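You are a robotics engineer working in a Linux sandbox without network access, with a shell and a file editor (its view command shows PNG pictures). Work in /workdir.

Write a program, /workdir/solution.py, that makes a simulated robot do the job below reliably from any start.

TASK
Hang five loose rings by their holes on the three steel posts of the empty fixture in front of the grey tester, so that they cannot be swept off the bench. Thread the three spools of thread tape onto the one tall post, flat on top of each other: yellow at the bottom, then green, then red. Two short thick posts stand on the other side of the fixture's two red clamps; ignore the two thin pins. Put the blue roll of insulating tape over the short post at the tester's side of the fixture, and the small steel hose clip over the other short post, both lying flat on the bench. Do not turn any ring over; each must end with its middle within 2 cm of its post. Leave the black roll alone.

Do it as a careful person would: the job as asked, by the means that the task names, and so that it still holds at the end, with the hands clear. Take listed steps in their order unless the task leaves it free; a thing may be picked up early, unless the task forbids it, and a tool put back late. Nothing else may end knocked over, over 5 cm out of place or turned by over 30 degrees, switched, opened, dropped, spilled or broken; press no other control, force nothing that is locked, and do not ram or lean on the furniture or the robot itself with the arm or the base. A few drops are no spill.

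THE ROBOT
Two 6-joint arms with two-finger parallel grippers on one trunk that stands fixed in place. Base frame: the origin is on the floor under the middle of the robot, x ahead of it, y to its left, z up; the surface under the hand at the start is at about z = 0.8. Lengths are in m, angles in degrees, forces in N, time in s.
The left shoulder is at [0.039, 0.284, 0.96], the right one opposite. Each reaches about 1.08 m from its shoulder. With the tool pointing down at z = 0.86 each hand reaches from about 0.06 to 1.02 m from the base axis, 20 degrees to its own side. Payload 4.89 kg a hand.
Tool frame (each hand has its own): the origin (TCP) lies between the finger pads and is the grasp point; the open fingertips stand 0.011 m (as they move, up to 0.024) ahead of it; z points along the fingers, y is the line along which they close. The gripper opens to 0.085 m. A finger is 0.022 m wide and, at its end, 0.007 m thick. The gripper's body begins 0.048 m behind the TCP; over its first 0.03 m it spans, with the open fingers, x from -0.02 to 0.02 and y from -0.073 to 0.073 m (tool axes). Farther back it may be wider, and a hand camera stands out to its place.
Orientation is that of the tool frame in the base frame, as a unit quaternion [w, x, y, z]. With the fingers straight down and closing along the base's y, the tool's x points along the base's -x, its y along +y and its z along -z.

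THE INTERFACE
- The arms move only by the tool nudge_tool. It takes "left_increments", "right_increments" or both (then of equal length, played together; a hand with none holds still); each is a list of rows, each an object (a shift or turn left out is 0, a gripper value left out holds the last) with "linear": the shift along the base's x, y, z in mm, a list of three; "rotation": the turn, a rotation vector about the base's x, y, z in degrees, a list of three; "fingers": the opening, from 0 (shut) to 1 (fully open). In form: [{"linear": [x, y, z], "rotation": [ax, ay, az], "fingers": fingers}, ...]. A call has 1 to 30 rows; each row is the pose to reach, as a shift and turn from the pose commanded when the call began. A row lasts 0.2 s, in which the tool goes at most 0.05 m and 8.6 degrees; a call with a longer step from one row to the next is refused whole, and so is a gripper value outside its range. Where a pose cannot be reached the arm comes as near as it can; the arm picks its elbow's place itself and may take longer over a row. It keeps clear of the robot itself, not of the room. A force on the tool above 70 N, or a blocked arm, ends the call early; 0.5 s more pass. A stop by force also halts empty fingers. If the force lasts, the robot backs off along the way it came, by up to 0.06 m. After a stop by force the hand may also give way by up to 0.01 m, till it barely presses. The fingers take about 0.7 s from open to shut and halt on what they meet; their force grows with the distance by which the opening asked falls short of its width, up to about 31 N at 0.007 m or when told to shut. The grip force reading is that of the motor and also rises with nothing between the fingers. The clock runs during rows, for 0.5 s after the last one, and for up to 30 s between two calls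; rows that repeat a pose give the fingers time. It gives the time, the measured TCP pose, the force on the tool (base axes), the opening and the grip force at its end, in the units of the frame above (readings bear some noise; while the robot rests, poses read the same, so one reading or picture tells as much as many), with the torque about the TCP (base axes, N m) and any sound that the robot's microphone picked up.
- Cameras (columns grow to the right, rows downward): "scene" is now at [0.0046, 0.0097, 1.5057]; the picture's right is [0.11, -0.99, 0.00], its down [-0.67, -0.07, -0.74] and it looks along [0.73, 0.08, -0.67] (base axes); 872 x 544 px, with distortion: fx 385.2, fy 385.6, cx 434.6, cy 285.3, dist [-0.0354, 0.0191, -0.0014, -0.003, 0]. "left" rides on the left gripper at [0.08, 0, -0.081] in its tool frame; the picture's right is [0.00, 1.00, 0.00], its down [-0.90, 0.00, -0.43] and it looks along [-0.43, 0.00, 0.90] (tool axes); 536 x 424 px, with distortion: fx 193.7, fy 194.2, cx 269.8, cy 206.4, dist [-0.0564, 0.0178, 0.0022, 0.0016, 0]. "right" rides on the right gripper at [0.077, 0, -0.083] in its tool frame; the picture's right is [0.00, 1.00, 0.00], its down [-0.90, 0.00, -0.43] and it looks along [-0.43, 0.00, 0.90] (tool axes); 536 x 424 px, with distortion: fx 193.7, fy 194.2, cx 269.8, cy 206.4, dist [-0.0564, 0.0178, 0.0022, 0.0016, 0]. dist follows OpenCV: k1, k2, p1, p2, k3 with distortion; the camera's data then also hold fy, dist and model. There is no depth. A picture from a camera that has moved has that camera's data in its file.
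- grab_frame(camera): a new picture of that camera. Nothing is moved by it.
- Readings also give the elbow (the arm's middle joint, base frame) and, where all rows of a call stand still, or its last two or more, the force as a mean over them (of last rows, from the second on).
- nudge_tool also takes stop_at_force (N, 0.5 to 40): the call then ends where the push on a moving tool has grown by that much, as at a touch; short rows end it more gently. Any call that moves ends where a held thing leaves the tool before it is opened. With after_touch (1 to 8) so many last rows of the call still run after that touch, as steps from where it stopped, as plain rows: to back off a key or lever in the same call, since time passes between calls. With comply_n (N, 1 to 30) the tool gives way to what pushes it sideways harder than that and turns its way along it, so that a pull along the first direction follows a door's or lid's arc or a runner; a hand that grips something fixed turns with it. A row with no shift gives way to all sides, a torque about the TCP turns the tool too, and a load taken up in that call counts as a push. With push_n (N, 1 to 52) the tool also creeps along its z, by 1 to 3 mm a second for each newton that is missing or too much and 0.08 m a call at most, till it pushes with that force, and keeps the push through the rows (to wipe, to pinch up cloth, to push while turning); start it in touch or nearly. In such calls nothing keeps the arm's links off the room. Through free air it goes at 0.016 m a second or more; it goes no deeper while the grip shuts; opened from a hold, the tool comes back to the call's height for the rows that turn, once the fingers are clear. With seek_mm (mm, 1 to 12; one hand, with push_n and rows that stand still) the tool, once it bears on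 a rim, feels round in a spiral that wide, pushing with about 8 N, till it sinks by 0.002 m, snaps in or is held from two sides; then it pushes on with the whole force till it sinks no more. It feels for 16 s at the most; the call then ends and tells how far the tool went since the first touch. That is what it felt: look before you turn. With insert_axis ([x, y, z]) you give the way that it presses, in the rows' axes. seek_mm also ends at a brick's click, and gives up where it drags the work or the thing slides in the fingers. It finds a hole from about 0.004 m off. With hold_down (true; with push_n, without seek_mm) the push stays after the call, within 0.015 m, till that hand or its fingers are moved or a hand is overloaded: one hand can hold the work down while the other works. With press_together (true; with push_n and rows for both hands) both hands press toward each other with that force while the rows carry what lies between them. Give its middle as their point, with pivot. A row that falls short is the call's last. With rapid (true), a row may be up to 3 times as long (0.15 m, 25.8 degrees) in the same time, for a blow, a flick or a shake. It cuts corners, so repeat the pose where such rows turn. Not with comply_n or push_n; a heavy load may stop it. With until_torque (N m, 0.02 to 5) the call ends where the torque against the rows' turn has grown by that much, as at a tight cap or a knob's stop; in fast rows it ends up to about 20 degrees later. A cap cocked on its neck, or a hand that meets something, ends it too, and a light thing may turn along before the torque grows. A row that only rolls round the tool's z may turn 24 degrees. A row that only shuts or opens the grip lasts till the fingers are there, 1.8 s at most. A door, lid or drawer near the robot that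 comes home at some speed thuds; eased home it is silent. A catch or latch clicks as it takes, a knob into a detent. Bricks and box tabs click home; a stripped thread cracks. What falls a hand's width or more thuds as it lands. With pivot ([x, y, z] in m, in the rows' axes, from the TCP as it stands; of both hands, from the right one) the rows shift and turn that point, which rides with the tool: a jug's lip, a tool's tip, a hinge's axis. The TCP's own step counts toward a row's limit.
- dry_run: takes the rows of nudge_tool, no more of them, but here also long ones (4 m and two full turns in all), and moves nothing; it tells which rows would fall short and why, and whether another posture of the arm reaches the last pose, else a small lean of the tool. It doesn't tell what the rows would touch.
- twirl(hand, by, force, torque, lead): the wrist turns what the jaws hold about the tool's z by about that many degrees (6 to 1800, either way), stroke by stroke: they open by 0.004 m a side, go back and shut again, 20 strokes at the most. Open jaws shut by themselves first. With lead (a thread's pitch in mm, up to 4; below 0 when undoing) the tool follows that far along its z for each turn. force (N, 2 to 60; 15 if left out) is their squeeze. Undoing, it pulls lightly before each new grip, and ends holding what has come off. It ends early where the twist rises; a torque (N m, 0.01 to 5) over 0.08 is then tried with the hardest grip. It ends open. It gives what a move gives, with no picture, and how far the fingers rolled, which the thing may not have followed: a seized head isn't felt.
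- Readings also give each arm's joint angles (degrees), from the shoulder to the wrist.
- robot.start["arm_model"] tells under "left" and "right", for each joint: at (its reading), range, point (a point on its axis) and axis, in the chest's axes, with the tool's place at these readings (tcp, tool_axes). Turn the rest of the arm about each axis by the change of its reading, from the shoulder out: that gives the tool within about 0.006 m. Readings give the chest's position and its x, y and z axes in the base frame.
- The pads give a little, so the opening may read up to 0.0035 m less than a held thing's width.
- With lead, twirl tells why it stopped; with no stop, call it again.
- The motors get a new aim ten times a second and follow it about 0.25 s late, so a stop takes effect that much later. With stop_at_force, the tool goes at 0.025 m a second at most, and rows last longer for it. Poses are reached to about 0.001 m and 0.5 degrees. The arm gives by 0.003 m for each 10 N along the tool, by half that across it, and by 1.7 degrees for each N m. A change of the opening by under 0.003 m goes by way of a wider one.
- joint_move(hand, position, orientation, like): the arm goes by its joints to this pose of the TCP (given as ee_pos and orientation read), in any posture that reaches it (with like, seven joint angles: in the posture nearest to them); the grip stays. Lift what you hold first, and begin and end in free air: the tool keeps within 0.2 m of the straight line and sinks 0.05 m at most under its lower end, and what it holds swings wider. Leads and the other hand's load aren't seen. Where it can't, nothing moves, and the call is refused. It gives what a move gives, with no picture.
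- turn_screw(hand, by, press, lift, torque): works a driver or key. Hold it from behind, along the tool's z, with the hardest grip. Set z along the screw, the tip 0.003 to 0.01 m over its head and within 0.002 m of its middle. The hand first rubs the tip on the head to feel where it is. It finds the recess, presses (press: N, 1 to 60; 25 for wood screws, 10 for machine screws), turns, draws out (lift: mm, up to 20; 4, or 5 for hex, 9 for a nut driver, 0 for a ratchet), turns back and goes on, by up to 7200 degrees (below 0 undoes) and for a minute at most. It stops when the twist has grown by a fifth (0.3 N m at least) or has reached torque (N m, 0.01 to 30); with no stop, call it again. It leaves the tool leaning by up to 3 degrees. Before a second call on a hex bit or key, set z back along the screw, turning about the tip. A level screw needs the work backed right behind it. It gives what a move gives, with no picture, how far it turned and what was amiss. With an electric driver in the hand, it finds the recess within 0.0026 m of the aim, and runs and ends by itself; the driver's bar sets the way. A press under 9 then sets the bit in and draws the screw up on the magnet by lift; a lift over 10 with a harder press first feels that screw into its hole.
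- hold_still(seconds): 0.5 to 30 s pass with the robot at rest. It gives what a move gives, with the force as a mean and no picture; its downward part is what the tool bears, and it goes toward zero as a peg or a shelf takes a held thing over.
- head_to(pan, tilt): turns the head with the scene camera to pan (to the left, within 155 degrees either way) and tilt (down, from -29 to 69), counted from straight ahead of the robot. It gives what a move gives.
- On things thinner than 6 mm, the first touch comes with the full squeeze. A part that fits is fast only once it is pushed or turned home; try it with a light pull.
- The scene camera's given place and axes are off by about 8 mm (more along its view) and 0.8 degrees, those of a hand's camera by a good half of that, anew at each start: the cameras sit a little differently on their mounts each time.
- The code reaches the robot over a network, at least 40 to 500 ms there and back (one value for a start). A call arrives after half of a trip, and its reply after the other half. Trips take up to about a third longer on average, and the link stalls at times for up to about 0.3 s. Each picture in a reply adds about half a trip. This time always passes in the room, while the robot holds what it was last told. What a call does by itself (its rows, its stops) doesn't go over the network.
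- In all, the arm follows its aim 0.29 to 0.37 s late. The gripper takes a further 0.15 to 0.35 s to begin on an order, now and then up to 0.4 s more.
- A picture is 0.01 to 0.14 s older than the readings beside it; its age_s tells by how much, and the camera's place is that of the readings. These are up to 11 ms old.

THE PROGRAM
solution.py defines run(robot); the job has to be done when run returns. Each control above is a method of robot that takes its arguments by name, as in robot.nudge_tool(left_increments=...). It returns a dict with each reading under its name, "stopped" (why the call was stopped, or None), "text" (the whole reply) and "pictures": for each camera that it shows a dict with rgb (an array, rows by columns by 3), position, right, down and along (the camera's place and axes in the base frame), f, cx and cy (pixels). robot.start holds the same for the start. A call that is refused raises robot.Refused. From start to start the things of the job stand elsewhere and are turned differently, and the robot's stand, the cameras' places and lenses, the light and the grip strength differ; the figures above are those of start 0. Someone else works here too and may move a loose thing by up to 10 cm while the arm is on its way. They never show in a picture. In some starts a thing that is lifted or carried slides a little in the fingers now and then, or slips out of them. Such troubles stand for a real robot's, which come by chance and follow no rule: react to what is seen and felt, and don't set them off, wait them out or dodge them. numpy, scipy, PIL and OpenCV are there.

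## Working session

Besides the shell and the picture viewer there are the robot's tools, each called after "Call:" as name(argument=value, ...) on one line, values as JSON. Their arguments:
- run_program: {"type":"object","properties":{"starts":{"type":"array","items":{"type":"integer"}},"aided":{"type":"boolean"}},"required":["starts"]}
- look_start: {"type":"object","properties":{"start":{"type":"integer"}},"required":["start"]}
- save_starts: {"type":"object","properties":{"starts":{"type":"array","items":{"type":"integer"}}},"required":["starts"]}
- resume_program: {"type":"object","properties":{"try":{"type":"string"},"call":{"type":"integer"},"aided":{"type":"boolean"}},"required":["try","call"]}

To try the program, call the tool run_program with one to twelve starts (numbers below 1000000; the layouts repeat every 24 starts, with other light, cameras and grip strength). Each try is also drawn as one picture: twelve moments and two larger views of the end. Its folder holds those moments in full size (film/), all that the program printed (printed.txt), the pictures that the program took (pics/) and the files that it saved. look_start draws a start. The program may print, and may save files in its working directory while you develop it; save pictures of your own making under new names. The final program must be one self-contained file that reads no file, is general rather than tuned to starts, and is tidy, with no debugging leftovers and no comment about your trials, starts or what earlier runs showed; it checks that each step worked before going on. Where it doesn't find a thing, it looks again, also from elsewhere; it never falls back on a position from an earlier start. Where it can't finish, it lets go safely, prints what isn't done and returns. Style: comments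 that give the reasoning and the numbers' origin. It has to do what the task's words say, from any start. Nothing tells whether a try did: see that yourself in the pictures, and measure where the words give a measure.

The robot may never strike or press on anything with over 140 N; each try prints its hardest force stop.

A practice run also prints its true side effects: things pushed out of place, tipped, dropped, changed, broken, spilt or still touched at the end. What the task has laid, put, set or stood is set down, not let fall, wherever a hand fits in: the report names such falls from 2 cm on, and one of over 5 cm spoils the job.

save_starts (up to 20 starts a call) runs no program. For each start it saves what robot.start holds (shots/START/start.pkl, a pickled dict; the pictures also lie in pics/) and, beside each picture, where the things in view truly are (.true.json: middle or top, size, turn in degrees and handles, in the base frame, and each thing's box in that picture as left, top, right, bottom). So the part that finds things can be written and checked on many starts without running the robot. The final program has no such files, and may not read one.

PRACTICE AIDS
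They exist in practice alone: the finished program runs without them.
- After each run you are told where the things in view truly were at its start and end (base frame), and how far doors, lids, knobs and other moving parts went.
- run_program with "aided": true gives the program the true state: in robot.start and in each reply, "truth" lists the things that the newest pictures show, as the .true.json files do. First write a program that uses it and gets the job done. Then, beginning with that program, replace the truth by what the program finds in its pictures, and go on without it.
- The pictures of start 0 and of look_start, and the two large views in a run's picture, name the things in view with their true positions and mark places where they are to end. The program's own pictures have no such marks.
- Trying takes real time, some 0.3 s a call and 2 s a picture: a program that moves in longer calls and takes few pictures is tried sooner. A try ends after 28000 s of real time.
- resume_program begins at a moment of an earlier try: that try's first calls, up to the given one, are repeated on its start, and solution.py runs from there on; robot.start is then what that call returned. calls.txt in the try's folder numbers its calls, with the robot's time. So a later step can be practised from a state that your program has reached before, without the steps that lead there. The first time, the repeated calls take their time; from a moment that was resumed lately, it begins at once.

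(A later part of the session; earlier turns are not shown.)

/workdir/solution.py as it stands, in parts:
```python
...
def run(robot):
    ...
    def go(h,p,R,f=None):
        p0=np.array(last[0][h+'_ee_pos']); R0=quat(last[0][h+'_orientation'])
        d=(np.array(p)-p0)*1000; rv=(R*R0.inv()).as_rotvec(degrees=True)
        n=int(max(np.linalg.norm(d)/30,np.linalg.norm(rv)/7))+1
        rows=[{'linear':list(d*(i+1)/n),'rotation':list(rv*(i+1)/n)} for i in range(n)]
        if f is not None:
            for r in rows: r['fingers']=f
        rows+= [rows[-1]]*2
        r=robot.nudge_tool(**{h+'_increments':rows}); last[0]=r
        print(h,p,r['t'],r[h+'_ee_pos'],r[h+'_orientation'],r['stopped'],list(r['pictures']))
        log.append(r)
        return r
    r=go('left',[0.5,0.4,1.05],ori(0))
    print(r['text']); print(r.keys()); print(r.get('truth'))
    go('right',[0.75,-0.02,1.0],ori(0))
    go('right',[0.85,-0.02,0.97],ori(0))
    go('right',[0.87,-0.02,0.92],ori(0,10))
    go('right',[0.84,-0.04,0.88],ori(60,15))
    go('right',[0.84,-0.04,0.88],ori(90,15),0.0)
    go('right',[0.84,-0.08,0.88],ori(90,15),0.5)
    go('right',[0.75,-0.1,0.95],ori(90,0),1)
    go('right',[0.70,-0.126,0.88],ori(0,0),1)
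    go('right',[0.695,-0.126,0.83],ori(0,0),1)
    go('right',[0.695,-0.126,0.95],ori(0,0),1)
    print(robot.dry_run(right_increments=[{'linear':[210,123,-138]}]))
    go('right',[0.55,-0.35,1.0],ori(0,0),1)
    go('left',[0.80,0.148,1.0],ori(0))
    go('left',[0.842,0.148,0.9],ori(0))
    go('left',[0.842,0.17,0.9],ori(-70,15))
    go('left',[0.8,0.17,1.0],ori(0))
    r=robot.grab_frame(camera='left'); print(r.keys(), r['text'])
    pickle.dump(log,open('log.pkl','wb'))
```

```bash
cd /workdir; ls -R runs/003_start0 | head -40; cut -c1-400 runs/003_start0/printed.txt; cat runs/003_start0/calls.txt | cut -c1-200| head -30
python - <<'E'
s=open('/workdir/solution.py').read()
s=s.replace("        log.append(r)\n","        r['pictures']=robot.grab_frame(camera=h)['pictures']; log.append(r)\n")
s=s.replace("print(r['text']); print(r.keys()); print(r.get('truth'))","")
s=s.replace("print(robot.dry_run(right_increments=[{'linear':[210,123,-138]}]))","print(robot.dry_run(right_increments=[{'linear':[210,123,-138]}])['text'])")
open('/workdir/solution.py','w').write(s)
E
```

```text
runs/003_start0:
calls.txt
film
film.png
log.pkl
pics
printed.txt
solution.py

runs/003_start0/film:
00_0s.png
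01_6s.png
02_6s.png
03_12s.png
04_17s.png
05_22s.png
06_22s.png
07_28s.png
08_33s.png
09_40s.png
10_40s.png
11_40s.png

runs/003_start0/pics:
000_left.json
000_left.png
000_right.json
000_right.png
000_scene.json
000_scene.png
025_left.json
025_left.png
left [0.5, 0.4, 1.05] 2.7 [0.5002, 0.3989, 1.0492] [0.0, 0.0, 1.0, 0.0] None []
t: 2.7
left_ee_pos: [0.5002, 0.3989, 1.0492]
left_orientation: [0.0, 0.0, 1.0, 0.0]
left_ft_force: [0.7, -0.3, 0.2]
left_mean force: [-0.44, 0.71, -0.01]
left_ft_torque: [0.03, -0.01, 0.02]
left_finger_gap: 0.0853
left_grasp_force: 0.0
left_joint angles: [-15.0, -8.4, 0.0, 111.5, 103.2, 90.0, -15.0]
left_elbow: [0.001, 0.3999, 1.3781]
right_ee_pos: [0.5302, -0.1818, 1.0808]
right_orientation: [0.0, 0.0, 1.0, 0.0]
right_ft_force: [-0.4, 0.4, 0.2]
right_mean force: [-0.27, 0.08, 0.1]
right_ft_torque: [0.02, -0.01, -0.02]
right_finger_gap: 0.085
right_grasp_force: 0.2
right_joint angles: [12.1, 3.1, 0.0, 96.0, 99.0, 90.0, 12.1]
right_elbow: [0.0781, -0.4091, 1.3853]
left joints allow a turn about the tool's z of: [160.0, -190.0]
chest position: [-0.0, -0.0, 0.96]
chest axes: [[1.0, 0.0, 0.0], [0.0, 1.0, 0.0], [0.0, 0.0, 1.0]]
head pan, tilt: [6.1, 42.4]
dict_keys(['stopped', 'text', 't', 'left_ee_pos', 'left_orientation', 'left_ft_force', 'left_mean force', 'left_ft_torque', 'left_finger_gap', 'left_grasp_force', 'left_joint angles', 'left_elbow', 'right_ee_pos', 'right_orientation', 'right_ft_force', 'right_mean force', 'right_ft_torque', 'right_finger_gap', 'right_grasp_force', 'right_joint angles', 'right_elbow', "left joints allow a turn abou
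[{'name': 'hose clip', 'centre': [0.695, -0.126, 0.804], 'size': [0.026, 0.021, 0.009], 'yaw': 37.0, 'tilt': 0, 'foot_top_z': [0.8, 0.809]}, {'name': 'blue bench top', 'top': [0.96, 0.07, 0.8], 'size': [1.12, 0.58], 'yaw': -90.0}, {'name': 'insulating tape', 'centre': [0.521, -0.113, 0.809], 'size': [0.062, 0.062, 0.019], 'yaw': 59.0, 'tilt': 0, 'foot_top_z': [0.8, 0.819]}, {'name': 'thread tape s
right [0.75, -0.02, 1.0] 5.8 [0.7502, -0.0197, 0.9995] [0.0, 0.0, 1.0, 0.0] None []
right [0.85, -0.02, 0.97] 7.6 [0.85, -0.0188, 0.9723] [0.0, 0.0, 1.0, 0.0] None []
right [0.87, -0.02, 0.92] 9.1 [0.8711, -0.0192, 0.9188] [0.085, 0.0, 0.996, -0.001] None []
right [0.84, -0.04, 0.88] 11.9 [0.8394, -0.0419, 0.878] [0.115, -0.496, 0.858, 0.067] None []
right [0.84, -0.04, 0.88] 14.0 [0.8391, -0.0403, 0.8808] [-0.093, 0.702, -0.7, -0.094] None []
right [0.84, -0.08, 0.88] 15.5 [0.8393, -0.0803, 0.8798] [0.092, -0.7, 0.702, 0.09] None []
right [0.75, -0.1, 0.95] 17.3 [0.7512, -0.099, 0.9499] [-0.001, -0.706, 0.708, 0.0] None []
right [0.7, -0.126, 0.88] 21.0 [0.6994, -0.1262, 0.8814] [0.0, 0.0, 1.0, 0.001] None []
right [0.695, -0.126, 0.83] 22.4 [0.6944, -0.1247, 0.8298] [0.0, 0.0, 1.0, 0.001] None []
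right [0.695, -0.126, 0.95] 24.5 [0.6966, -0.1281, 0.9488] [0.0, 0.0, 1.0, 0.001] None []
{'stopped': None, 'text': 'right hand would fall short: row 1 (row 1: joint 3 at its end (1 is at the shoulder); short by 0.024 m and 0.0 degrees; no clear posture reaches the last pose from here; it does with the tool turned by [21.0, -21.0, 0.0] degrees about the base axes)', 'right hand would fall short': 'row 1 (row 1: joint 3 at its end (1 is at the shoulder); short by 0.024 m and 0.0 degrees
right [0.55, -0.35, 1.0] 27.6 [0.5484, -0.349, 1.0002] [0.002, -0.001, 1.0, -0.002] None []
left [0.8, 0.148, 1.0] 31.4 [0.8012, 0.149, 1.0006] [0.0, 0.0, 1.0, 0.0] None []
left [0.842, 0.148, 0.9] 33.3 [0.8405, 0.1484, 0.9017] [0.0, 0.0, 1.0, 0.0] None []
left [0.842, 0.17, 0.9] 36.5 [0.8418, 0.1696, 0.8986] [0.109, 0.569, 0.812, -0.075] None []
left [0.8, 0.17, 1.0] 39.8 [0.8006, 0.1695, 1.0007] [-0.002, 0.0, 1.0, 0.0] None []
dict_keys(['stopped', 'text', 'taken', 'truth', 'pictures']) taken
1 2.7 s nudge_tool
2 5.8 s nudge_tool
3 7.6 s nudge_tool
4 9.1 s nudge_tool
5 11.9 s nudge_tool
6 14.0 s nudge_tool
7 15.5 s nudge_tool
8 17.3 s nudge_tool
9 21.0 s nudge_tool
10 22.4 s nudge_tool
11 24.5 s nudge_tool
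12 24.5 s dry_run
13 27.6 s nudge_tool
14 31.4 s nudge_tool
15 33.3 s nudge_tool
16 36.5 s nudge_tool
17 39.8 s nudge_tool
18 39.8 s grab_frame
```

Call:
run_program(starts=[0], aided=true)

```text
start 0: the program ran to its end; ended at 41 s after 34 calls; force stops 0; side effects: none; picture: runs/004_start0/film.png
truly, at the start (base frame, m): hose clip middle [0.695, -0.126, 0.804], turned 37.0 degrees; blue bench top top [0.96, 0.07, 0.8], turned -90.0 degrees; insulating tape middle [0.521, -0.113, 0.809], turned 59.0 degrees; thread tape spool middle [0.634, 0.164, 0.807], turned 113.0 degrees; thread tape spool middle [0.701, -0.034, 0.807], turned -154.0 degrees; thread tape spool middle [0.717, 0.077, 0.807], turned 125.0 degrees; insulating tape middle [0.62, 0.243, 0.809], turned -90.0 degrees; loose bypass pump outlet elbow middle [0.703, 0.321, 0.851], turned to 0.0 degrees (shut 0.0, open -90.0); test front clamp lever middle [0.745, 0.05, 0.851], turned to 42.0 degrees (shut 0.0, open 42.0); test front clamp arm middle [0.787, 0.05, 0.845], turned to 80.0 degrees (shut 0.0, open 80.0); loose bypass pump inlet elbow middle [0.827, 0.321, 0.851], turned to 0.0 degrees (shut 0.0, open -90.0); bypass pump middle [0.765, 0.405, 0.847], turned -90.0 degrees; pressure switch pump middle [0.764, -0.341, 0.847], turned -90.0 degrees; loose switch pump outlet elbow middle [0.703, -0.414, 0.851], turned to 0.0 degrees (shut 0.0, open -90.0); long brass hose barb middle [0.696, -0.443, 0.851], turned 90.0 degrees; loose bypass pump connector middle [0.873, 0.358, 0.807], turned -86.0 degrees
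truly, at the end (base frame, m): hose clip middle [0.695, -0.126, 0.804], turned 37.0 degrees; blue bench top top [0.96, 0.07, 0.8], turned -90.0 degrees; insulating tape middle [0.521, -0.113, 0.809], turned 59.0 degrees; thread tape spool middle [0.634, 0.164, 0.807], turned 113.0 degrees; thread tape spool middle [0.701, -0.034, 0.807], turned -154.0 degrees; thread tape spool middle [0.717, 0.077, 0.807], turned 125.0 degrees; test front clamp arm middle [0.787, 0.05, 0.845], turned to 80.0 degrees (shut 0.0, open 80.0); test front clamp lever middle [0.745, 0.05, 0.851], turned to 42.0 degrees (shut 0.0, open 42.0); loose bypass pump inlet elbow middle [0.827, 0.321, 0.851], turned to 0.0 degrees (shut 0.0, open -90.0); loose switch pump outlet elbow middle [0.703, -0.414, 0.851], turned to 0.0 degrees (shut 0.0, open -90.0); long brass hose barb middle [0.696, -0.443, 0.851], turned 90.0 degrees; loose bypass pump outlet elbow middle [0.703, 0.321, 0.851], turned to 0.0 degrees (shut 0.0, open -90.0); test rear clamp arm middle [0.933, 0.05, 0.845], turned to 80.0 degrees (shut 0.0, open 80.0); test rear clamp lever middle [0.975, 0.05, 0.851], turned to 42.0 degrees (shut 0.0, open 42.0); pressure switch pump middle [0.764, -0.341, 0.847], turned -90.0 degrees; insulating tape middle [0.62, 0.243, 0.809], turned -90.0 degrees
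truly, parts that move: loose bypass pump outlet elbow turns from 0 (shut) to -90 (open) degrees: 0 at the start, 0 to 0 on the way, 0 at the end; test front clamp lever turns from 0 (shut) to 42 (open) degrees: 42 at the start, 42 to 42 on the way, 42 at the end; test front clamp arm turns from 0 (shut) to 80 (open) degrees: 80 at the start, 80 to 80 on the way, 80 at the end; loose bypass pump inlet elbow turns from 0 (shut) to -90 (open) degrees: 0 at the start, 0 to 0 on the way, 0 at the end; loose switch pump outlet elbow turns from 0 (shut) to -90 (open) degrees: 0 at the start, 0 to 0 on the way, 0 at the end; test rear clamp arm turns from 0 (shut) to 80 (open) degrees: 80 at the start, 80 to 80 on the way, 80 at the end; test rear clamp lever turns from 0 (shut) to 42 (open) degrees: 42 at the start, 42 to 42 on the way, 42 at the end; vacuum gauge needle turns from -122 (shut) to 122 (open) degrees: -120 at the start, -120 to -120 on the way, -120 at the end
left [0.5, 0.4, 1.05] 2.7 [0.5006, 0.399, 1.049] [0.0, 0.0, 1.0, 0.0] None []
right [0.75, -0.02, 1.0] 5.9 [0.7502, -0.0203, 0.9998] [0.0, 0.0, 1.0, 0.0] None []
right [0.85, -0.02, 0.97] 7.8 [0.8498, -0.0186, 0.9723] [0.0, 0.0, 1.0, 0.0] None []
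right [0.87, -0.02, 0.92] 9.4 [0.8712, -0.019, 0.9185] [0.086, 0.0, 0.996, -0.001] None []
right [0.84, -0.04, 0.88] 12.4 [0.8389, -0.042, 0.8789] [0.113, -0.496, 0.858, 0.068] None []
right [0.84, -0.04, 0.88] 14.5 [0.8398, -0.04, 0.8802] [0.093, -0.701, 0.701, 0.093] None []
right [0.84, -0.08, 0.88] 16.1 [0.8392, -0.0809, 0.8796] [0.092, -0.701, 0.702, 0.089] None []
right [0.75, -0.1, 0.95] 18.1 [0.7519, -0.098, 0.9494] [0.002, -0.706, 0.708, 0.002] None []
right [0.7, -0.126, 0.88] 21.8 [0.6988, -0.1259, 0.8813] [0.0, -0.001, 1.0, 0.002] None []
right [0.695, -0.126, 0.83] 23.4 [0.6943, -0.1253, 0.8303] [-0.001, -0.001, 1.0, -0.004] None []
right [0.695, -0.126, 0.95] 25.3 [0.6969, -0.1287, 0.9492] [-0.002, -0.001, 1.0, 0.001] None []
right hand would fall short: row 1 (row 1: joint 3 at its end (1 is at the shoulder); short by 0.024 m and 0.0 degrees; no clear posture reaches the last pose from here; it does with the tool turned by [21.0, -21.0, 0.0] degrees about the base axes)
right [0.55, -0.35, 1.0] 28.6 [0.5482, -0.3487, 0.9996] [0.001, 0.003, 1.0, 0.004] None []
left [0.8, 0.148, 1.0] 32.5 [0.8005, 0.1487, 1.0002] [0.0, 0.0, 1.0, 0.0] None []
left [0.842, 0.148, 0.9] 34.5 [0.8412, 0.1483, 0.9017] [0.0, 0.0, 1.0, 0.0] None []
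left [0.842, 0.17, 0.9] 37.8 [0.8413, 0.1697, 0.8987] [0.106, 0.567, 0.813, -0.074] None []
left [0.8, 0.17, 1.0] 41.1 [0.8008, 0.1701, 1.0009] [0.002, 0.001, 1.0, -0.002] None []
dict_keys(['stopped', 'text', 'taken', 'truth', 'pictures']) taken
```

```bash
cd /workdir; ls runs/004_start0/pics | grep png | tr '\n' ' '; python -c "
import cv2,numpy as np,pickle
L=pickle.load(open('runs/004_start0/log.pkl','rb'))
ims=[list(r['pictures'].values())[0]['rgb'][:,:,::-1].copy() for r in L]
for i,a in enumerate(ims): cv2.putText(a,str(i),(5,20),0,0.7,(0,255,255),2)
ims+= [ims[0]*0]*2
cv2.imwrite('v/m0.png',np.vstack([np.hstack(ims[1+i*3:1+i*3+3]) for i in range(3)]))
cv2.imwrite('v/m1.png',np.vstack([np.hstack(ims[10+i*3:10+i*3+3]) for i in range(2)]))
"
```

```text
000_left.png 000_right.png 000_scene.png 002_left.png 005_right.png 007_right.png 009_right.png 012_right.png 014_right.png 016_right.png 019_right.png 021_right.png 024_right.png 026_right.png 030_right.png 032_left.png 035_left.png 037_left.png 040_left.png 041_left.png 
```

View /workdir/v/m0.png

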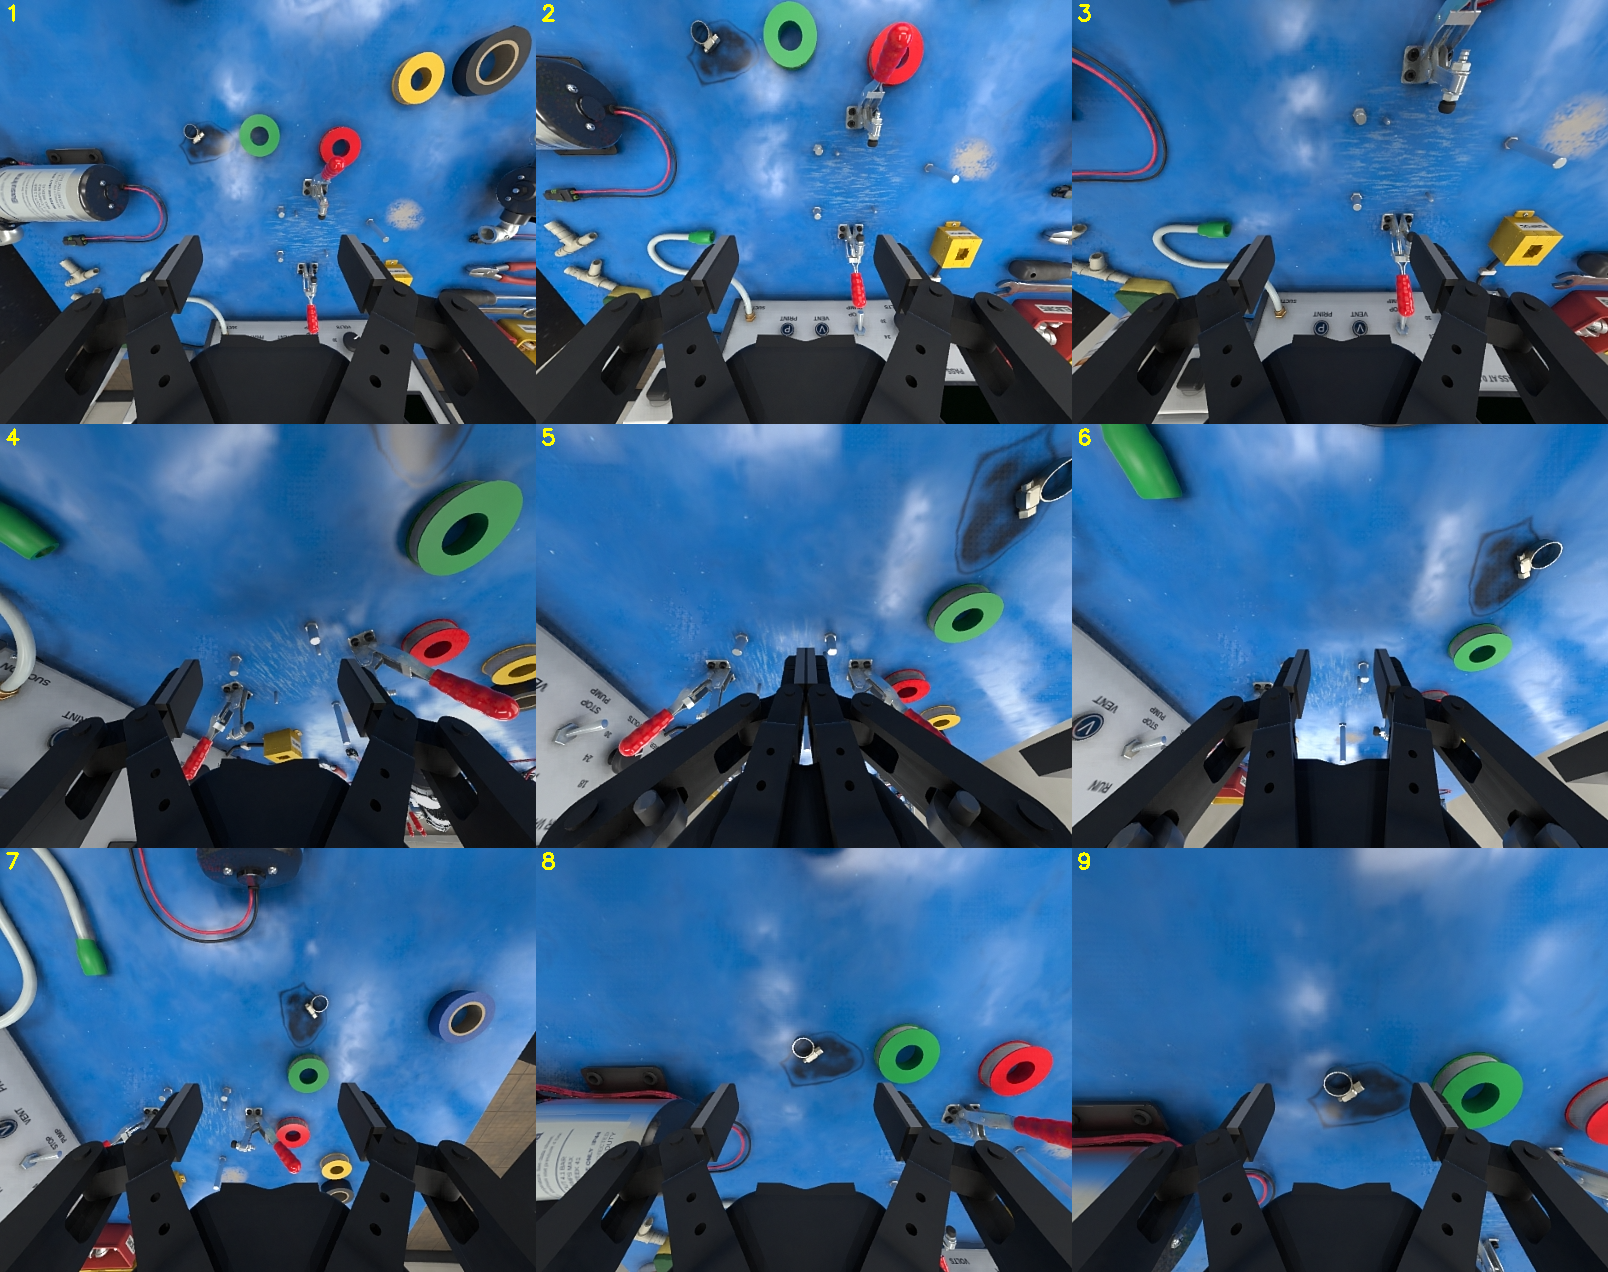

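View /workdir/v/m1.png

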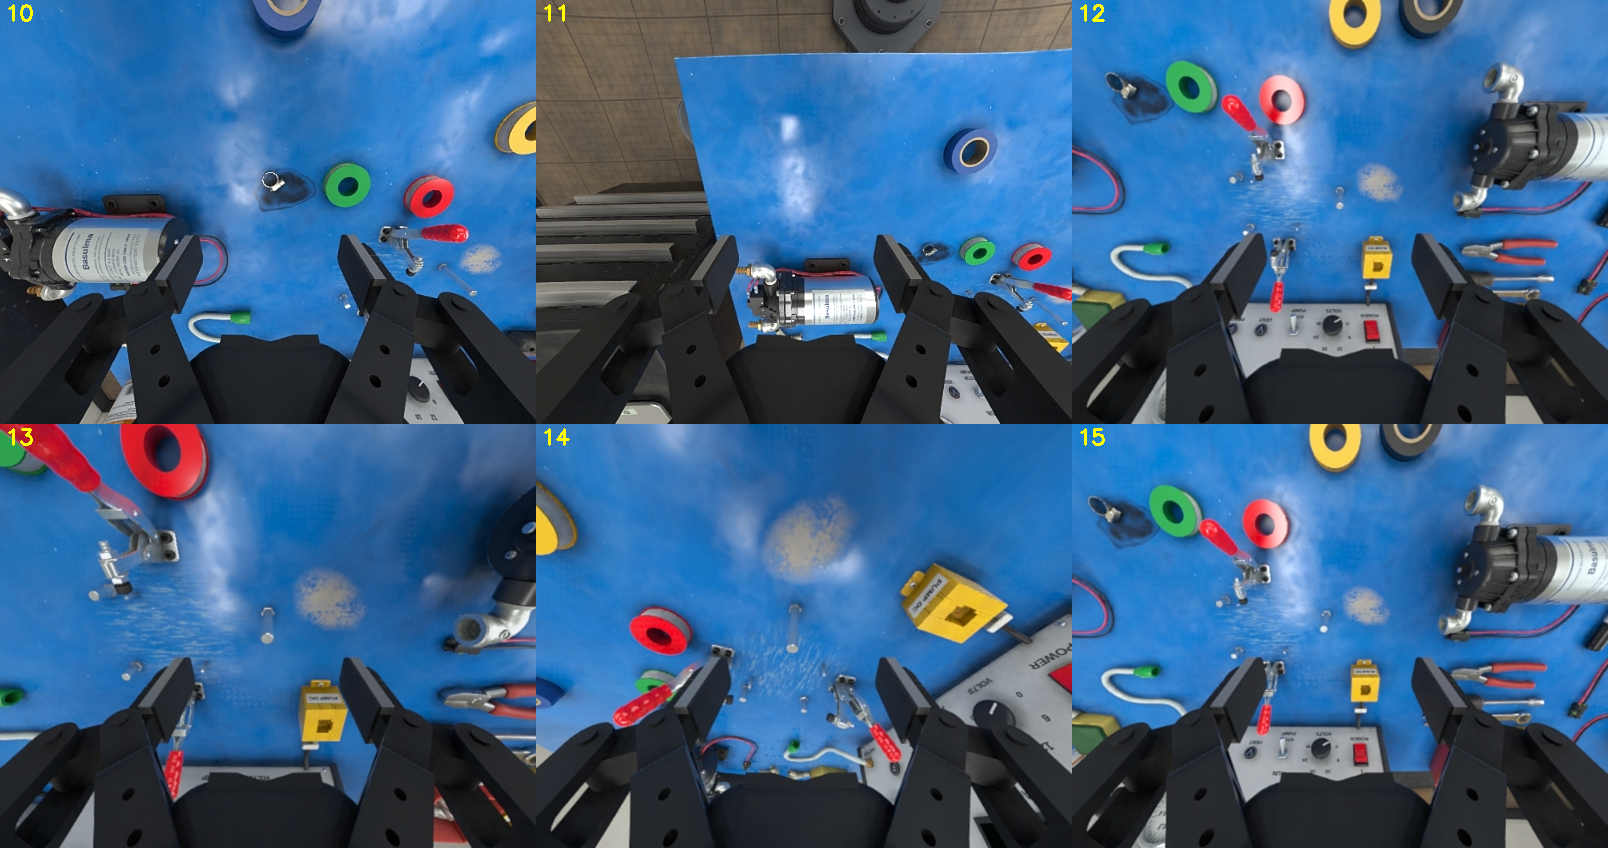

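```bash
cd /workdir; cat > dev.py <<'E'
import cv2,numpy as np,pickle
def pics(path):
    return [list(r['pictures'].values())[0] for r in pickle.load(open(path,'rb'))]
def crop(rgb,u,v,h=40,s=6):
    a=cv2.copyMakeBorder(rgb[:,:,::-1],h,h,h,h,cv2.BORDER_CONSTANT)
    u=int(u);v=int(v)
    return cv2.resize(a[v:v+2*h,u:u+2*h],None,fx=s,fy=s,interpolation=cv2.INTER_CUBIC)
def grid(ims,n,name):
    ims=list(ims)
    while len(ims)%n: ims.append(ims[0]*0)
    cv2.imwrite(name,np.vstack([np.hstack(ims[i:i+n]) for i in range(0,len(ims),n)]))
E
python -c "
from dev import *
P=pics('runs/004_start0/log.pkl')
grid([crop(P[i]['rgb'],u,v) for i,u,v in [(3,288,118),(3,286,202),(3,460,152),(4,312,212),(4,236,240),(13,267,202),(9,270,240),(5,500,65),(6,465,135)]],3,'v/a.png')
print({k:v for k,v in P[3].items() if k!='rgb'})
"
```

```text
{'position': array([ 0.7818, -0.0185,  0.986 ]), 'right': array([-7.0e-04,  1.0e+00, -2.4e-03]), 'down': array([0.8155, 0.002 , 0.5788]), 'along': array([ 0.5788, -0.0016, -0.8155]), 'f': 193.7, 'cx': 269.8, 'cy': 206.4, 'fy': 194.2, 'dist': array([-0.0564,  0.0178,  0.0022,  0.0016,  0.    ]), 'model': 'radial', 'age_s': 0.042}
```

View /workdir/v/a.png

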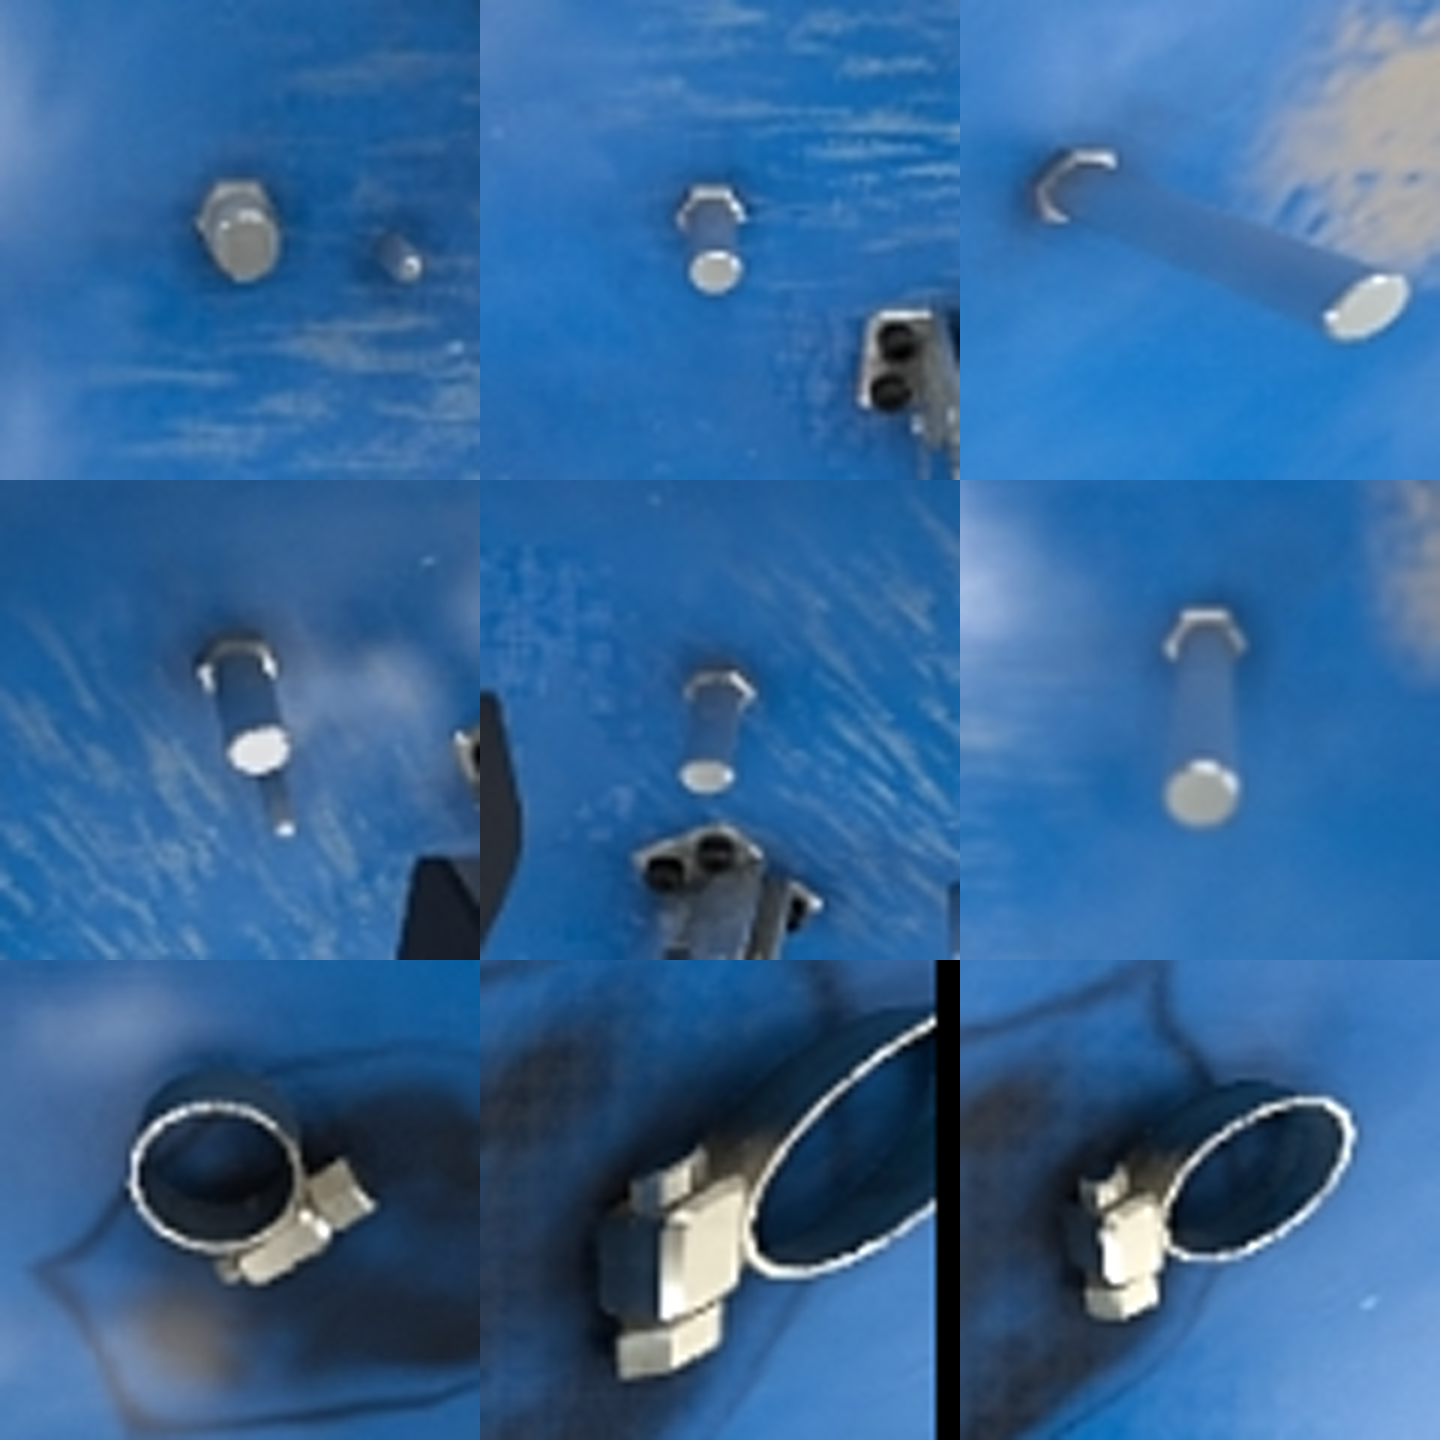

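```bash
cd /workdir; cat >> dev.py <<'E'
from scipy.spatial.transform import Rotation as Rot
def project(p,X,c=None):
    R=np.array([p['right'],p['down'],p['along']]); t=np.array(p['position'])
    Y=(np.asarray(X,float)-t)@R.T
    if c is not None: Y=(Y-c[:3])@Rot.from_rotvec(c[3:6]).as_matrix()
    x=Y[...,0]/Y[...,2]; y=Y[...,1]/Y[...,2]; k1,k2,p1,p2,k3=p['dist']; r=x*x+y*y
    g=1+k1*r+k2*r*r+k3*r**3
    xd=x*g+2*p1*x*y+p2*(r+2*x*x); yd=y*g+p1*(r+2*y*y)+2*p2*x*y
    return np.stack([p['f']*xd+p['cx'],p['fy']*yd+p['cy']],-1)
def top(p,c,z,half,res,cal=None):
    g=np.arange(-half,half,res)+res/2
    X=np.stack(np.broadcast_arrays(c[0]-g[:,None],c[1]-g[None,:],z),-1)
    uv=project(p,X,cal).astype(np.float32)
    return cv2.remap(p['rgb'][:,:,::-1],uv[...,0],uv[...,1],cv2.INTER_CUBIC)
E
python -c "
from dev import *
from scipy.optimize import least_squares
P=pics('runs/004_start0/log.pkl')
def at(u,v,x,y): return np.array([u-40+((x%480)+.5)/6-.5, v-40+((y%480)+.5)/6-.5])
obs={'near':[(3,at(288,118,246,247)),(4,at(312,212,259,750))],'far':[(3,at(286,202,716,272)),(4,at(236,240,706,776))],
'tall':[(3,at(460,152,1367,307)),(13,at(267,202,1202,794))],'tallb':[(3,at(460,152,1080,187)),(13,at(267,202,1205,643))],'farb':[(3,at(286,202,712,215)),(4,at(236,240,720,695))]}
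for k,o in obs.items():
    r=least_squares(lambda X:np.concatenate([project(P[i],X)-uv for i,uv in o]),[.85,0,.82]); print(k,r.x.round(4),r.fun.round(1))
grid([top(P[9],(0.695,-0.126),0.809,0.024,0.0001),top(P[6],(0.695,-0.126),0.809,0.024,0.0001),top(P[3],(0.817,-0.003),0.82,0.024,0.0001),top(P[13],(0.842,0.148),0.85,0.024,0.0001),top(P[8],(0.701,-0.034),0.815,0.048,0.0002),top(P[7],(0.521,-0.113),0.819,0.048,0.0002)],3,'v/a.png')
"
```

```text
near [ 0.8149 -0.0033  0.8149] [ 0.   0.8  0.8 -0.5]
far [ 0.9044 -0.0025  0.8152] [-0.1  0.6  0.5 -0.3]
tall [0.8342 0.1463 0.8496] [-0.3 -2.9  0.3  3. ]
tallb [0.8336 0.1462 0.7988] [-0.4 -3.5  0.5  3.7]
farb [ 0.9044 -0.0022  0.7967] [-0.1  0.8  0.6 -0.4]
```

View /workdir/v/a.png

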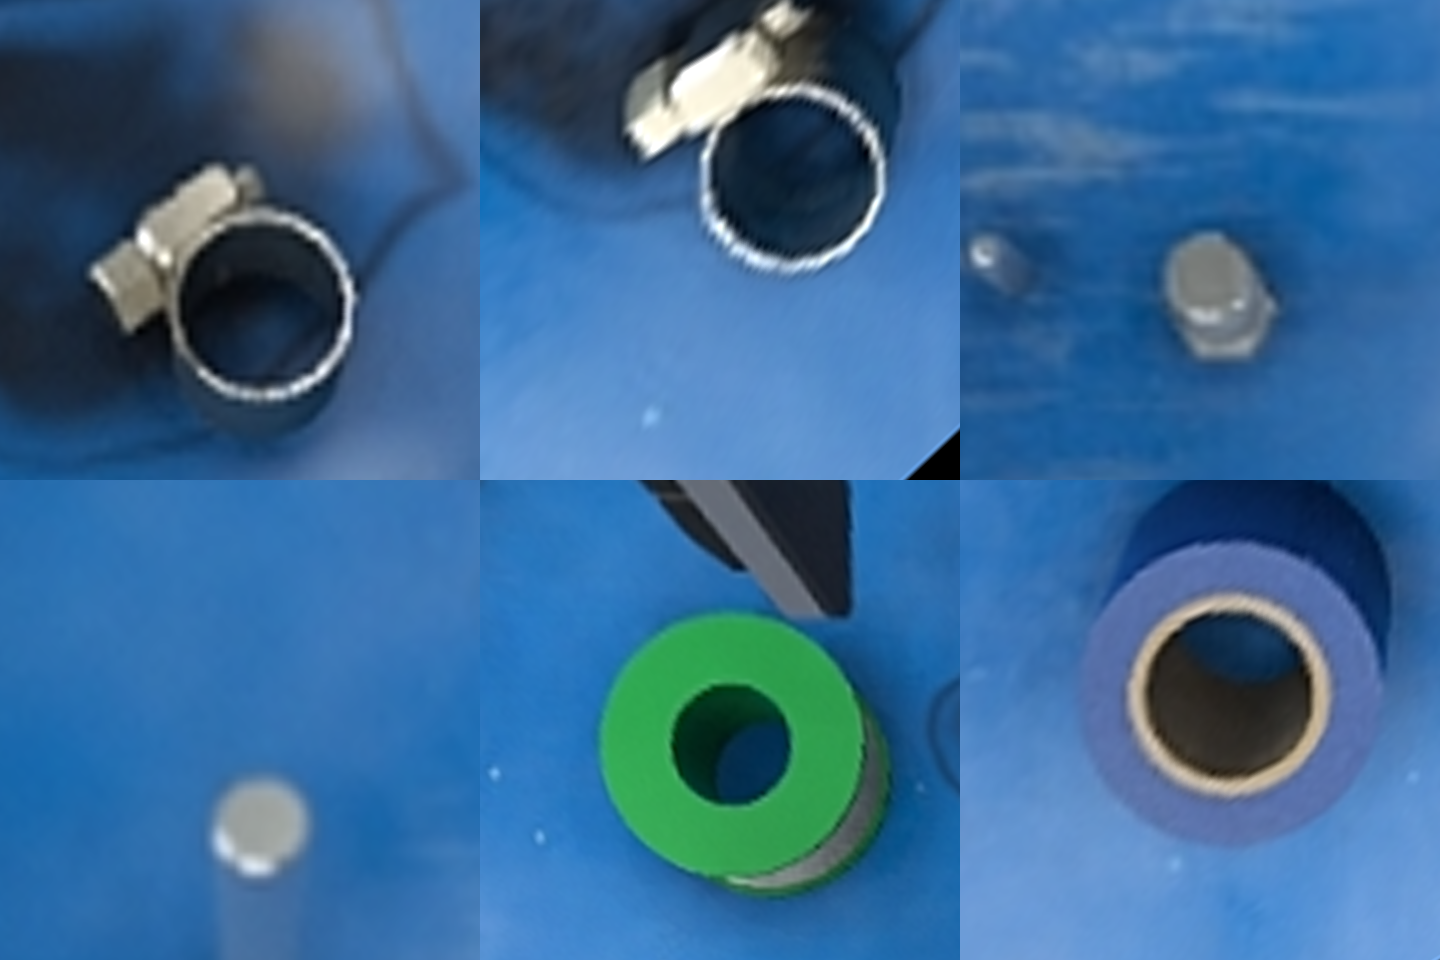

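```bash
cd /workdir; python - <<'E'
import json,pickle,numpy as np
for s in range(24):
    th=[]
    for c in ['scene','left','right']:
        th+=json.load(open(f'/workdir/shots/{s}/pics/000_{c}.true.json'))['things']
    b=[t for t in th if 'bench top' in t['name']][0]['top']
    o={t['name']:(np.round(np.array(t['centre'][:2])-b[:2],3).tolist(),t['yaw']) for t in th if t['name'] in('bypass pump','pressure switch pump')}
    d=pickle.load(open(f'/workdir/shots/{s}/start.pkl','rb'))
    p=d['pictures']
    print(s,o,d['left_ee_pos'],d['right_ee_pos'],d['left_orientation'],(p['left']['position']-d['left_ee_pos']).round(3),p['left']['along'].round(2),p['left']['f'],p['right']['f'],p['left']['rgb'].shape[:2],p['scene']['f'])
E
cat > solution.py <<'E'
import numpy as np, pickle, time
from scipy.spatial.transform import Rotation as Rot
def quat(q): return Rot.from_quat([q[1],q[2],q[3],q[0]])
DOWN=Rot.from_quat([0,1,0,0])
def ori(yaw,lean=0): return Rot.from_euler('z',yaw,degrees=True)*Rot.from_euler('y',-lean,degrees=True)*DOWN
def run(robot):
    last=[robot.start]; log=[]
    def go(h,p,R,f=None,tag=None,hold=2,pr=False):
        p0=np.array(last[0][h+'_ee_pos']); R0=quat(last[0][h+'_orientation'])
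        d=(np.array(p)-p0)*1000; rv=(R*R0.inv()).as_rotvec(degrees=True)
        n=int(max(np.linalg.norm(d)/30,np.linalg.norm(rv)/7))+1
        rows=[{'linear':list(d*(i+1)/n),'rotation':list(rv*(i+1)/n)} for i in range(n)]
        if f is not None:
            for r in rows: r['fingers']=f
        rows+= [rows[-1]]*hold
        r=robot.nudge_tool(**{h+'_increments':rows}); last[0]=r
        if pr or r['stopped']: print(h,np.round(p,4),r['t'],((np.array(r[h+'_ee_pos'])-p)*1000).round(1),(quat(r[h+'_orientation'])*R.inv()).as_rotvec(degrees=True).round(1),r['stopped'])
        if tag: snap(h,tag)
        return r
    def snap(h,tag):
        r=dict(last[0]); g=robot.grab_frame(camera=h); r['pictures']=g['pictures']; r['truth']=g['truth']; r['tag']=tag; log.append(r)
    b=np.array([t for t in robot.start['truth'] if 'bench top' in t['name']][0]['top'])
    F=b+[-0.1,-0.02,0]
    go('right',[0.5,-0.35,1.08],ori(0)); go('left',[0.5,0.35,1.08],ori(0))
    last[0]=robot.head_to(pan=0,tilt=45); snap('scene','scene')
    for h,s in (('left',1),('right',-1)):
        go(h,[0.5,s*0.3,1.08],ori(0),tag='survey')
        go(h,[0.55,s*0.02,1.08],ori(0),tag='survey')
        go(h,[0.78,s*0.05,1.08],ori(0),tag='survey')
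        go(h,[0.78,s*0.3,1.08],ori(0),tag='survey')
        C=F+([-0.02,0.05,0] if s>0 else [-0.02,-0.03,0])
        for yaw,lean,dz,back in [(0,0,0.17,0),(0,25,0.15,0.04),(-50*s,15,0.14,0.01),(-90*s,15,0.14,0),(-130*s,0,0.15,0.0),(-60*s,-10,0.15,-0.02),(45*s,0,0.15,0)]:
            a=np.radians(yaw)
            go(h,C+[-back*np.cos(a),-back*np.sin(a),dz],ori(yaw,lean),tag='cal',pr=True)
        go(h,[0.6,s*0.1,0.95],ori(0),pr=True)
        if s<0:
            for k in range(3):
                r=robot.hold_still(seconds=0.5); last[0]=r; print(r['right_ee_pos'],r['right_orientation'],r['right_mean force'])
            for p in [[0.6,-0.1,0.95],[0.6,-0.1,0.95],[0.6,-0.1,0.92],[0.6,-0.1,0.90],[0.601,-0.1,0.90],[0.6,-0.1,0.90],[0.6,-0.101,0.90],[0.6,-0.1,0.90],[0.6,-0.1,0.93],[0.6,-0.1,0.90]]:
                go(h,p,ori(0),hold=0,pr=True)
        go(h,[0.5,s*0.35,1.08],ori(0))
    pickle.dump(log,open('log.pkl','wb'))
E
```

```text
0 {'bypass pump': ([-0.195, 0.335], -90.0), 'pressure switch pump': ([-0.196, -0.411], -90.0)} [0.5836, 0.2043, 1.0404] [0.5303, -0.1818, 1.0807] [0.0, 0.0, 1.0, 0.0] [-0.08  -0.     0.082] [ 0.43 -0.   -0.9 ] 193.7 193.7 (424, 536) 385.2
1 {'bypass pump': ([-0.195, 0.335], -90.0), 'pressure switch pump': ([-0.196, -0.411], -90.0)} [0.557, 0.2276, 1.0893] [0.5177, -0.2146, 1.0972] [0.0, 0.0, 1.0, 0.0] [-0.077  0.     0.084] [ 0.43  0.   -0.9 ] 193.7 193.7 (424, 536) 360.1
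2 {'pressure switch pump': ([-0.196, -0.411], -90.0)} [0.5821, 0.2689, 1.0652] [0.6017, -0.2532, 1.0637] [0.0, 0.0, 1.0, 0.0] [-0.077 -0.     0.084] [ 0.43 -0.   -0.9 ] 193.7 193.7 (424, 536) 348.2
3 {'bypass pump': ([-0.195, 0.335], -90.0), 'pressure switch pump': ([-0.196, -0.411], -90.0)} [0.575, 0.2892, 1.0256] [0.5363, -0.1631, 1.0074] [0.0, 0.0, 1.0, 0.0] [-0.076  0.     0.084] [ 0.43 -0.   -0.9 ] 193.7 193.7 (424, 536) 429.6
4 {'bypass pump': ([-0.195, 0.335], -90.0), 'pressure switch pump': ([-0.196, -0.411], -90.0)} [0.5965, 0.3883, 1.0655] [0.5499, -0.1088, 1.0311] [0.0, 0.0, 1.0, 0.0] [-0.076 -0.     0.084] [ 0.43  0.   -0.9 ] 193.7 193.7 (424, 536) 424.8
5 {'bypass pump': ([-0.195, 0.335], -90.0), 'pressure switch pump': ([-0.196, -0.411], -90.0)} [0.6393, 0.3127, 1.0206] [0.565, -0.1812, 1.018] [0.0, 0.0, 1.0, 0.0] [-0.077 -0.     0.084] [ 0.43 -0.   -0.9 ] 193.7 193.7 (424, 536) 436.1
6 {'pressure switch pump': ([-0.196, -0.411], -90.0)} [0.5457, 0.1285, 1.0528] [0.6662, -0.3161, 1.0965] [0.0, 0.0, 1.0, 0.0] [-0.077  0.     0.084] [ 0.43 -0.   -0.9 ] 193.7 193.7 (424, 536) 371.5
7 {'pressure switch pump': ([-0.196, -0.411], -90.0)} [0.598, 0.2076, 1.1005] [0.6148, -0.31, 1.0065] [0.0, 0.0, 1.0, 0.0] [-0.077  0.     0.084] [ 0.43 -0.   -0.9 ] 193.7 193.7 (424, 536) 403.1
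8 {'pressure switch pump': ([-0.196, -0.411], -90.0)} [0.4994, 0.2545, 1.0723] [0.6502, -0.2562, 1.0159] [0.0, 0.0, 1.0, 0.0] [-0.077 -0.     0.084] [ 0.43 -0.   -0.9 ] 193.7 193.7 (424, 536) 469.2
9 {'bypass pump': ([-0.195, 0.335], -90.0), 'pressure switch pump': ([-0.196, -0.411], -90.0)} [0.603, 0.2499, 1.0758] [0.5169, -0.2938, 1.0913] [0.0, 0.0, 1.0, 0.0] [-0.077 -0.     0.084] [ 0.43 -0.   -0.9 ] 193.7 193.7 (424, 536) 464.7
10 {'pressure switch pump': ([-0.196, -0.411], -90.0)} [0.544, 0.1349, 1.0576] [0.672, -0.3128, 1.0851] [0.0, 0.0, 1.0, 0.0] [-0.076  0.     0.084] [ 0.43 -0.   -0.9 ] 193.7 193.7 (424, 536) 469.7
11 {'bypass pump': ([-0.195, 0.335], -90.0), 'pressure switch pump': ([-0.196, -0.411], -90.0)} [0.6122, 0.2809, 1.0523] [0.5164, -0.2176, 1.0814] [0.0, 0.0, 1.0, 0.0] [-0.077  0.     0.084] [ 0.43 -0.   -0.9 ] 193.7 193.7 (424, 536) 406.8
12 {'bypass pump': ([-0.195, 0.335], -90.0), 'pressure switch pump': ([-0.196, -0.411], -90.0)} [0.6794, 0.4261, 1.0226] [0.5425, -0.1407, 1.0826] [0.0, 0.0, 1.0, 0.0] [-0.077 -0.     0.084] [ 0.43 -0.   -0.9 ] 193.7 193.7 (424, 536) 446.2
13 {'bypass pump': ([-0.195, 0.335], -90.0), 'pressure switch pump': ([-0.196, -0.411], -90.0)} [0.6261, 0.4273, 1.04] [0.5497, -0.1091, 1.0707] [0.0, 0.0, 1.0, 0.0] [-0.077 -0.     0.084] [ 0.43 -0.   -0.9 ] 193.7 193.7 (424, 536) 471.5
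14 {'bypass pump': ([-0.195, 0.335], -90.0), 'pressure switch pump': ([-0.196, -0.411], -90.0)} [0.6755, 0.2136, 1.0377] [0.5546, -0.2155, 1.0448] [0.0, 0.0, 1.0, 0.0] [-0.077  0.     0.084] [ 0.43 -0.   -0.9 ] 193.7 193.7 (424, 536) 387.7
15 {'bypass pump': ([-0.195, 0.335], -90.0), 'pressure switch pump': ([-0.196, -0.411], -90.0)} [0.5261, 0.2877, 1.0238] [0.5389, -0.1537, 1.0524] [0.0, 0.0, 1.0, 0.0] [-0.077 -0.     0.084] [ 0.43 -0.   -0.9 ] 193.7 193.7 (424, 536) 468.0
16 {'pressure switch pump': ([-0.196, -0.411], -90.0), 'bypass pump': ([-0.195, 0.335], -90.0)} [0.6495, 0.2379, 1.0928] [0.5388, -0.1542, 1.0566] [0.0, 0.0, 1.0, 0.0] [-0.077  0.     0.084] [ 0.43 -0.   -0.9 ] 193.7 193.7 (424, 536) 388.2
17 {'bypass pump': ([-0.195, 0.335], -90.0), 'pressure switch pump': ([-0.196, -0.411], -90.0)} [0.6073, 0.2952, 1.0236] [0.5844, -0.2664, 1.0484] [0.0, 0.0, 1.0, 0.0] [-0.077 -0.     0.084] [ 0.43 -0.   -0.9 ] 193.7 193.7 (424, 536) 468.7
18 {'bypass pump': ([-0.195, 0.335], -90.0), 'pressure switch pump': ([-0.196, -0.411], -90.0)} [0.575, 0.1714, 1.0487] [0.5134, -0.2252, 1.0332] [0.0, 0.0, 1.0, 0.0] [-0.077  0.     0.084] [ 0.43 -0.   -0.9 ] 193.7 193.7 (424, 536) 432.4
19 {'bypass pump': ([-0.195, 0.335], -90.0), 'pressure switch pump': ([-0.196, -0.411], -90.0)} [0.6154, 0.1891, 1.0572] [0.5222, -0.2038, 1.0058] [0.0, 0.0, 1.0, 0.0] [-0.077 -0.     0.084] [ 0.43 -0.   -0.9 ] 193.7 193.7 (424, 536) 407.3
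20 {'pressure switch pump': ([-0.196, -0.411], -90.0), 'bypass pump': ([-0.195, 0.335], -90.0)} [0.6411, 0.1774, 1.041] [0.6324, -0.2938, 1.0416] [0.0, 0.0, 1.0, 0.0] [-0.077  0.     0.084] [ 0.43 -0.   -0.9 ] 193.7 193.7 (424, 536) 407.0
21 {'pressure switch pump': ([-0.196, -0.411], -90.0), 'bypass pump': ([-0.195, 0.335], -90.0)} [0.6118, 0.2563, 1.0321] [0.6779, -0.3705, 1.0779] [0.0, 0.0, 1.0, 0.0] [-0.077  0.001  0.084] [ 0.43 -0.   -0.9 ] 193.7 193.7 (424, 536) 383.4
22 {'pressure switch pump': ([-0.196, -0.411], -90.0)} [0.5384, 0.1565, 1.0371] [0.5749, -0.3434, 1.0937] [0.0, 0.0, 1.0, 0.0] [-0.077 -0.001  0.084] [ 0.43 -0.   -0.9 ] 193.7 193.7 (424, 536) 443.3
23 {'pressure switch pump': ([-0.196, -0.411], -90.0)} [0.5258, 0.1947, 1.0784] [0.6235, -0.277, 1.0697] [0.0, 0.0, 1.0, 0.0] [-0.077 -0.     0.084] [ 0.43 -0.   -0.9 ] 193.7 193.7 (424, 536) 401.2
```

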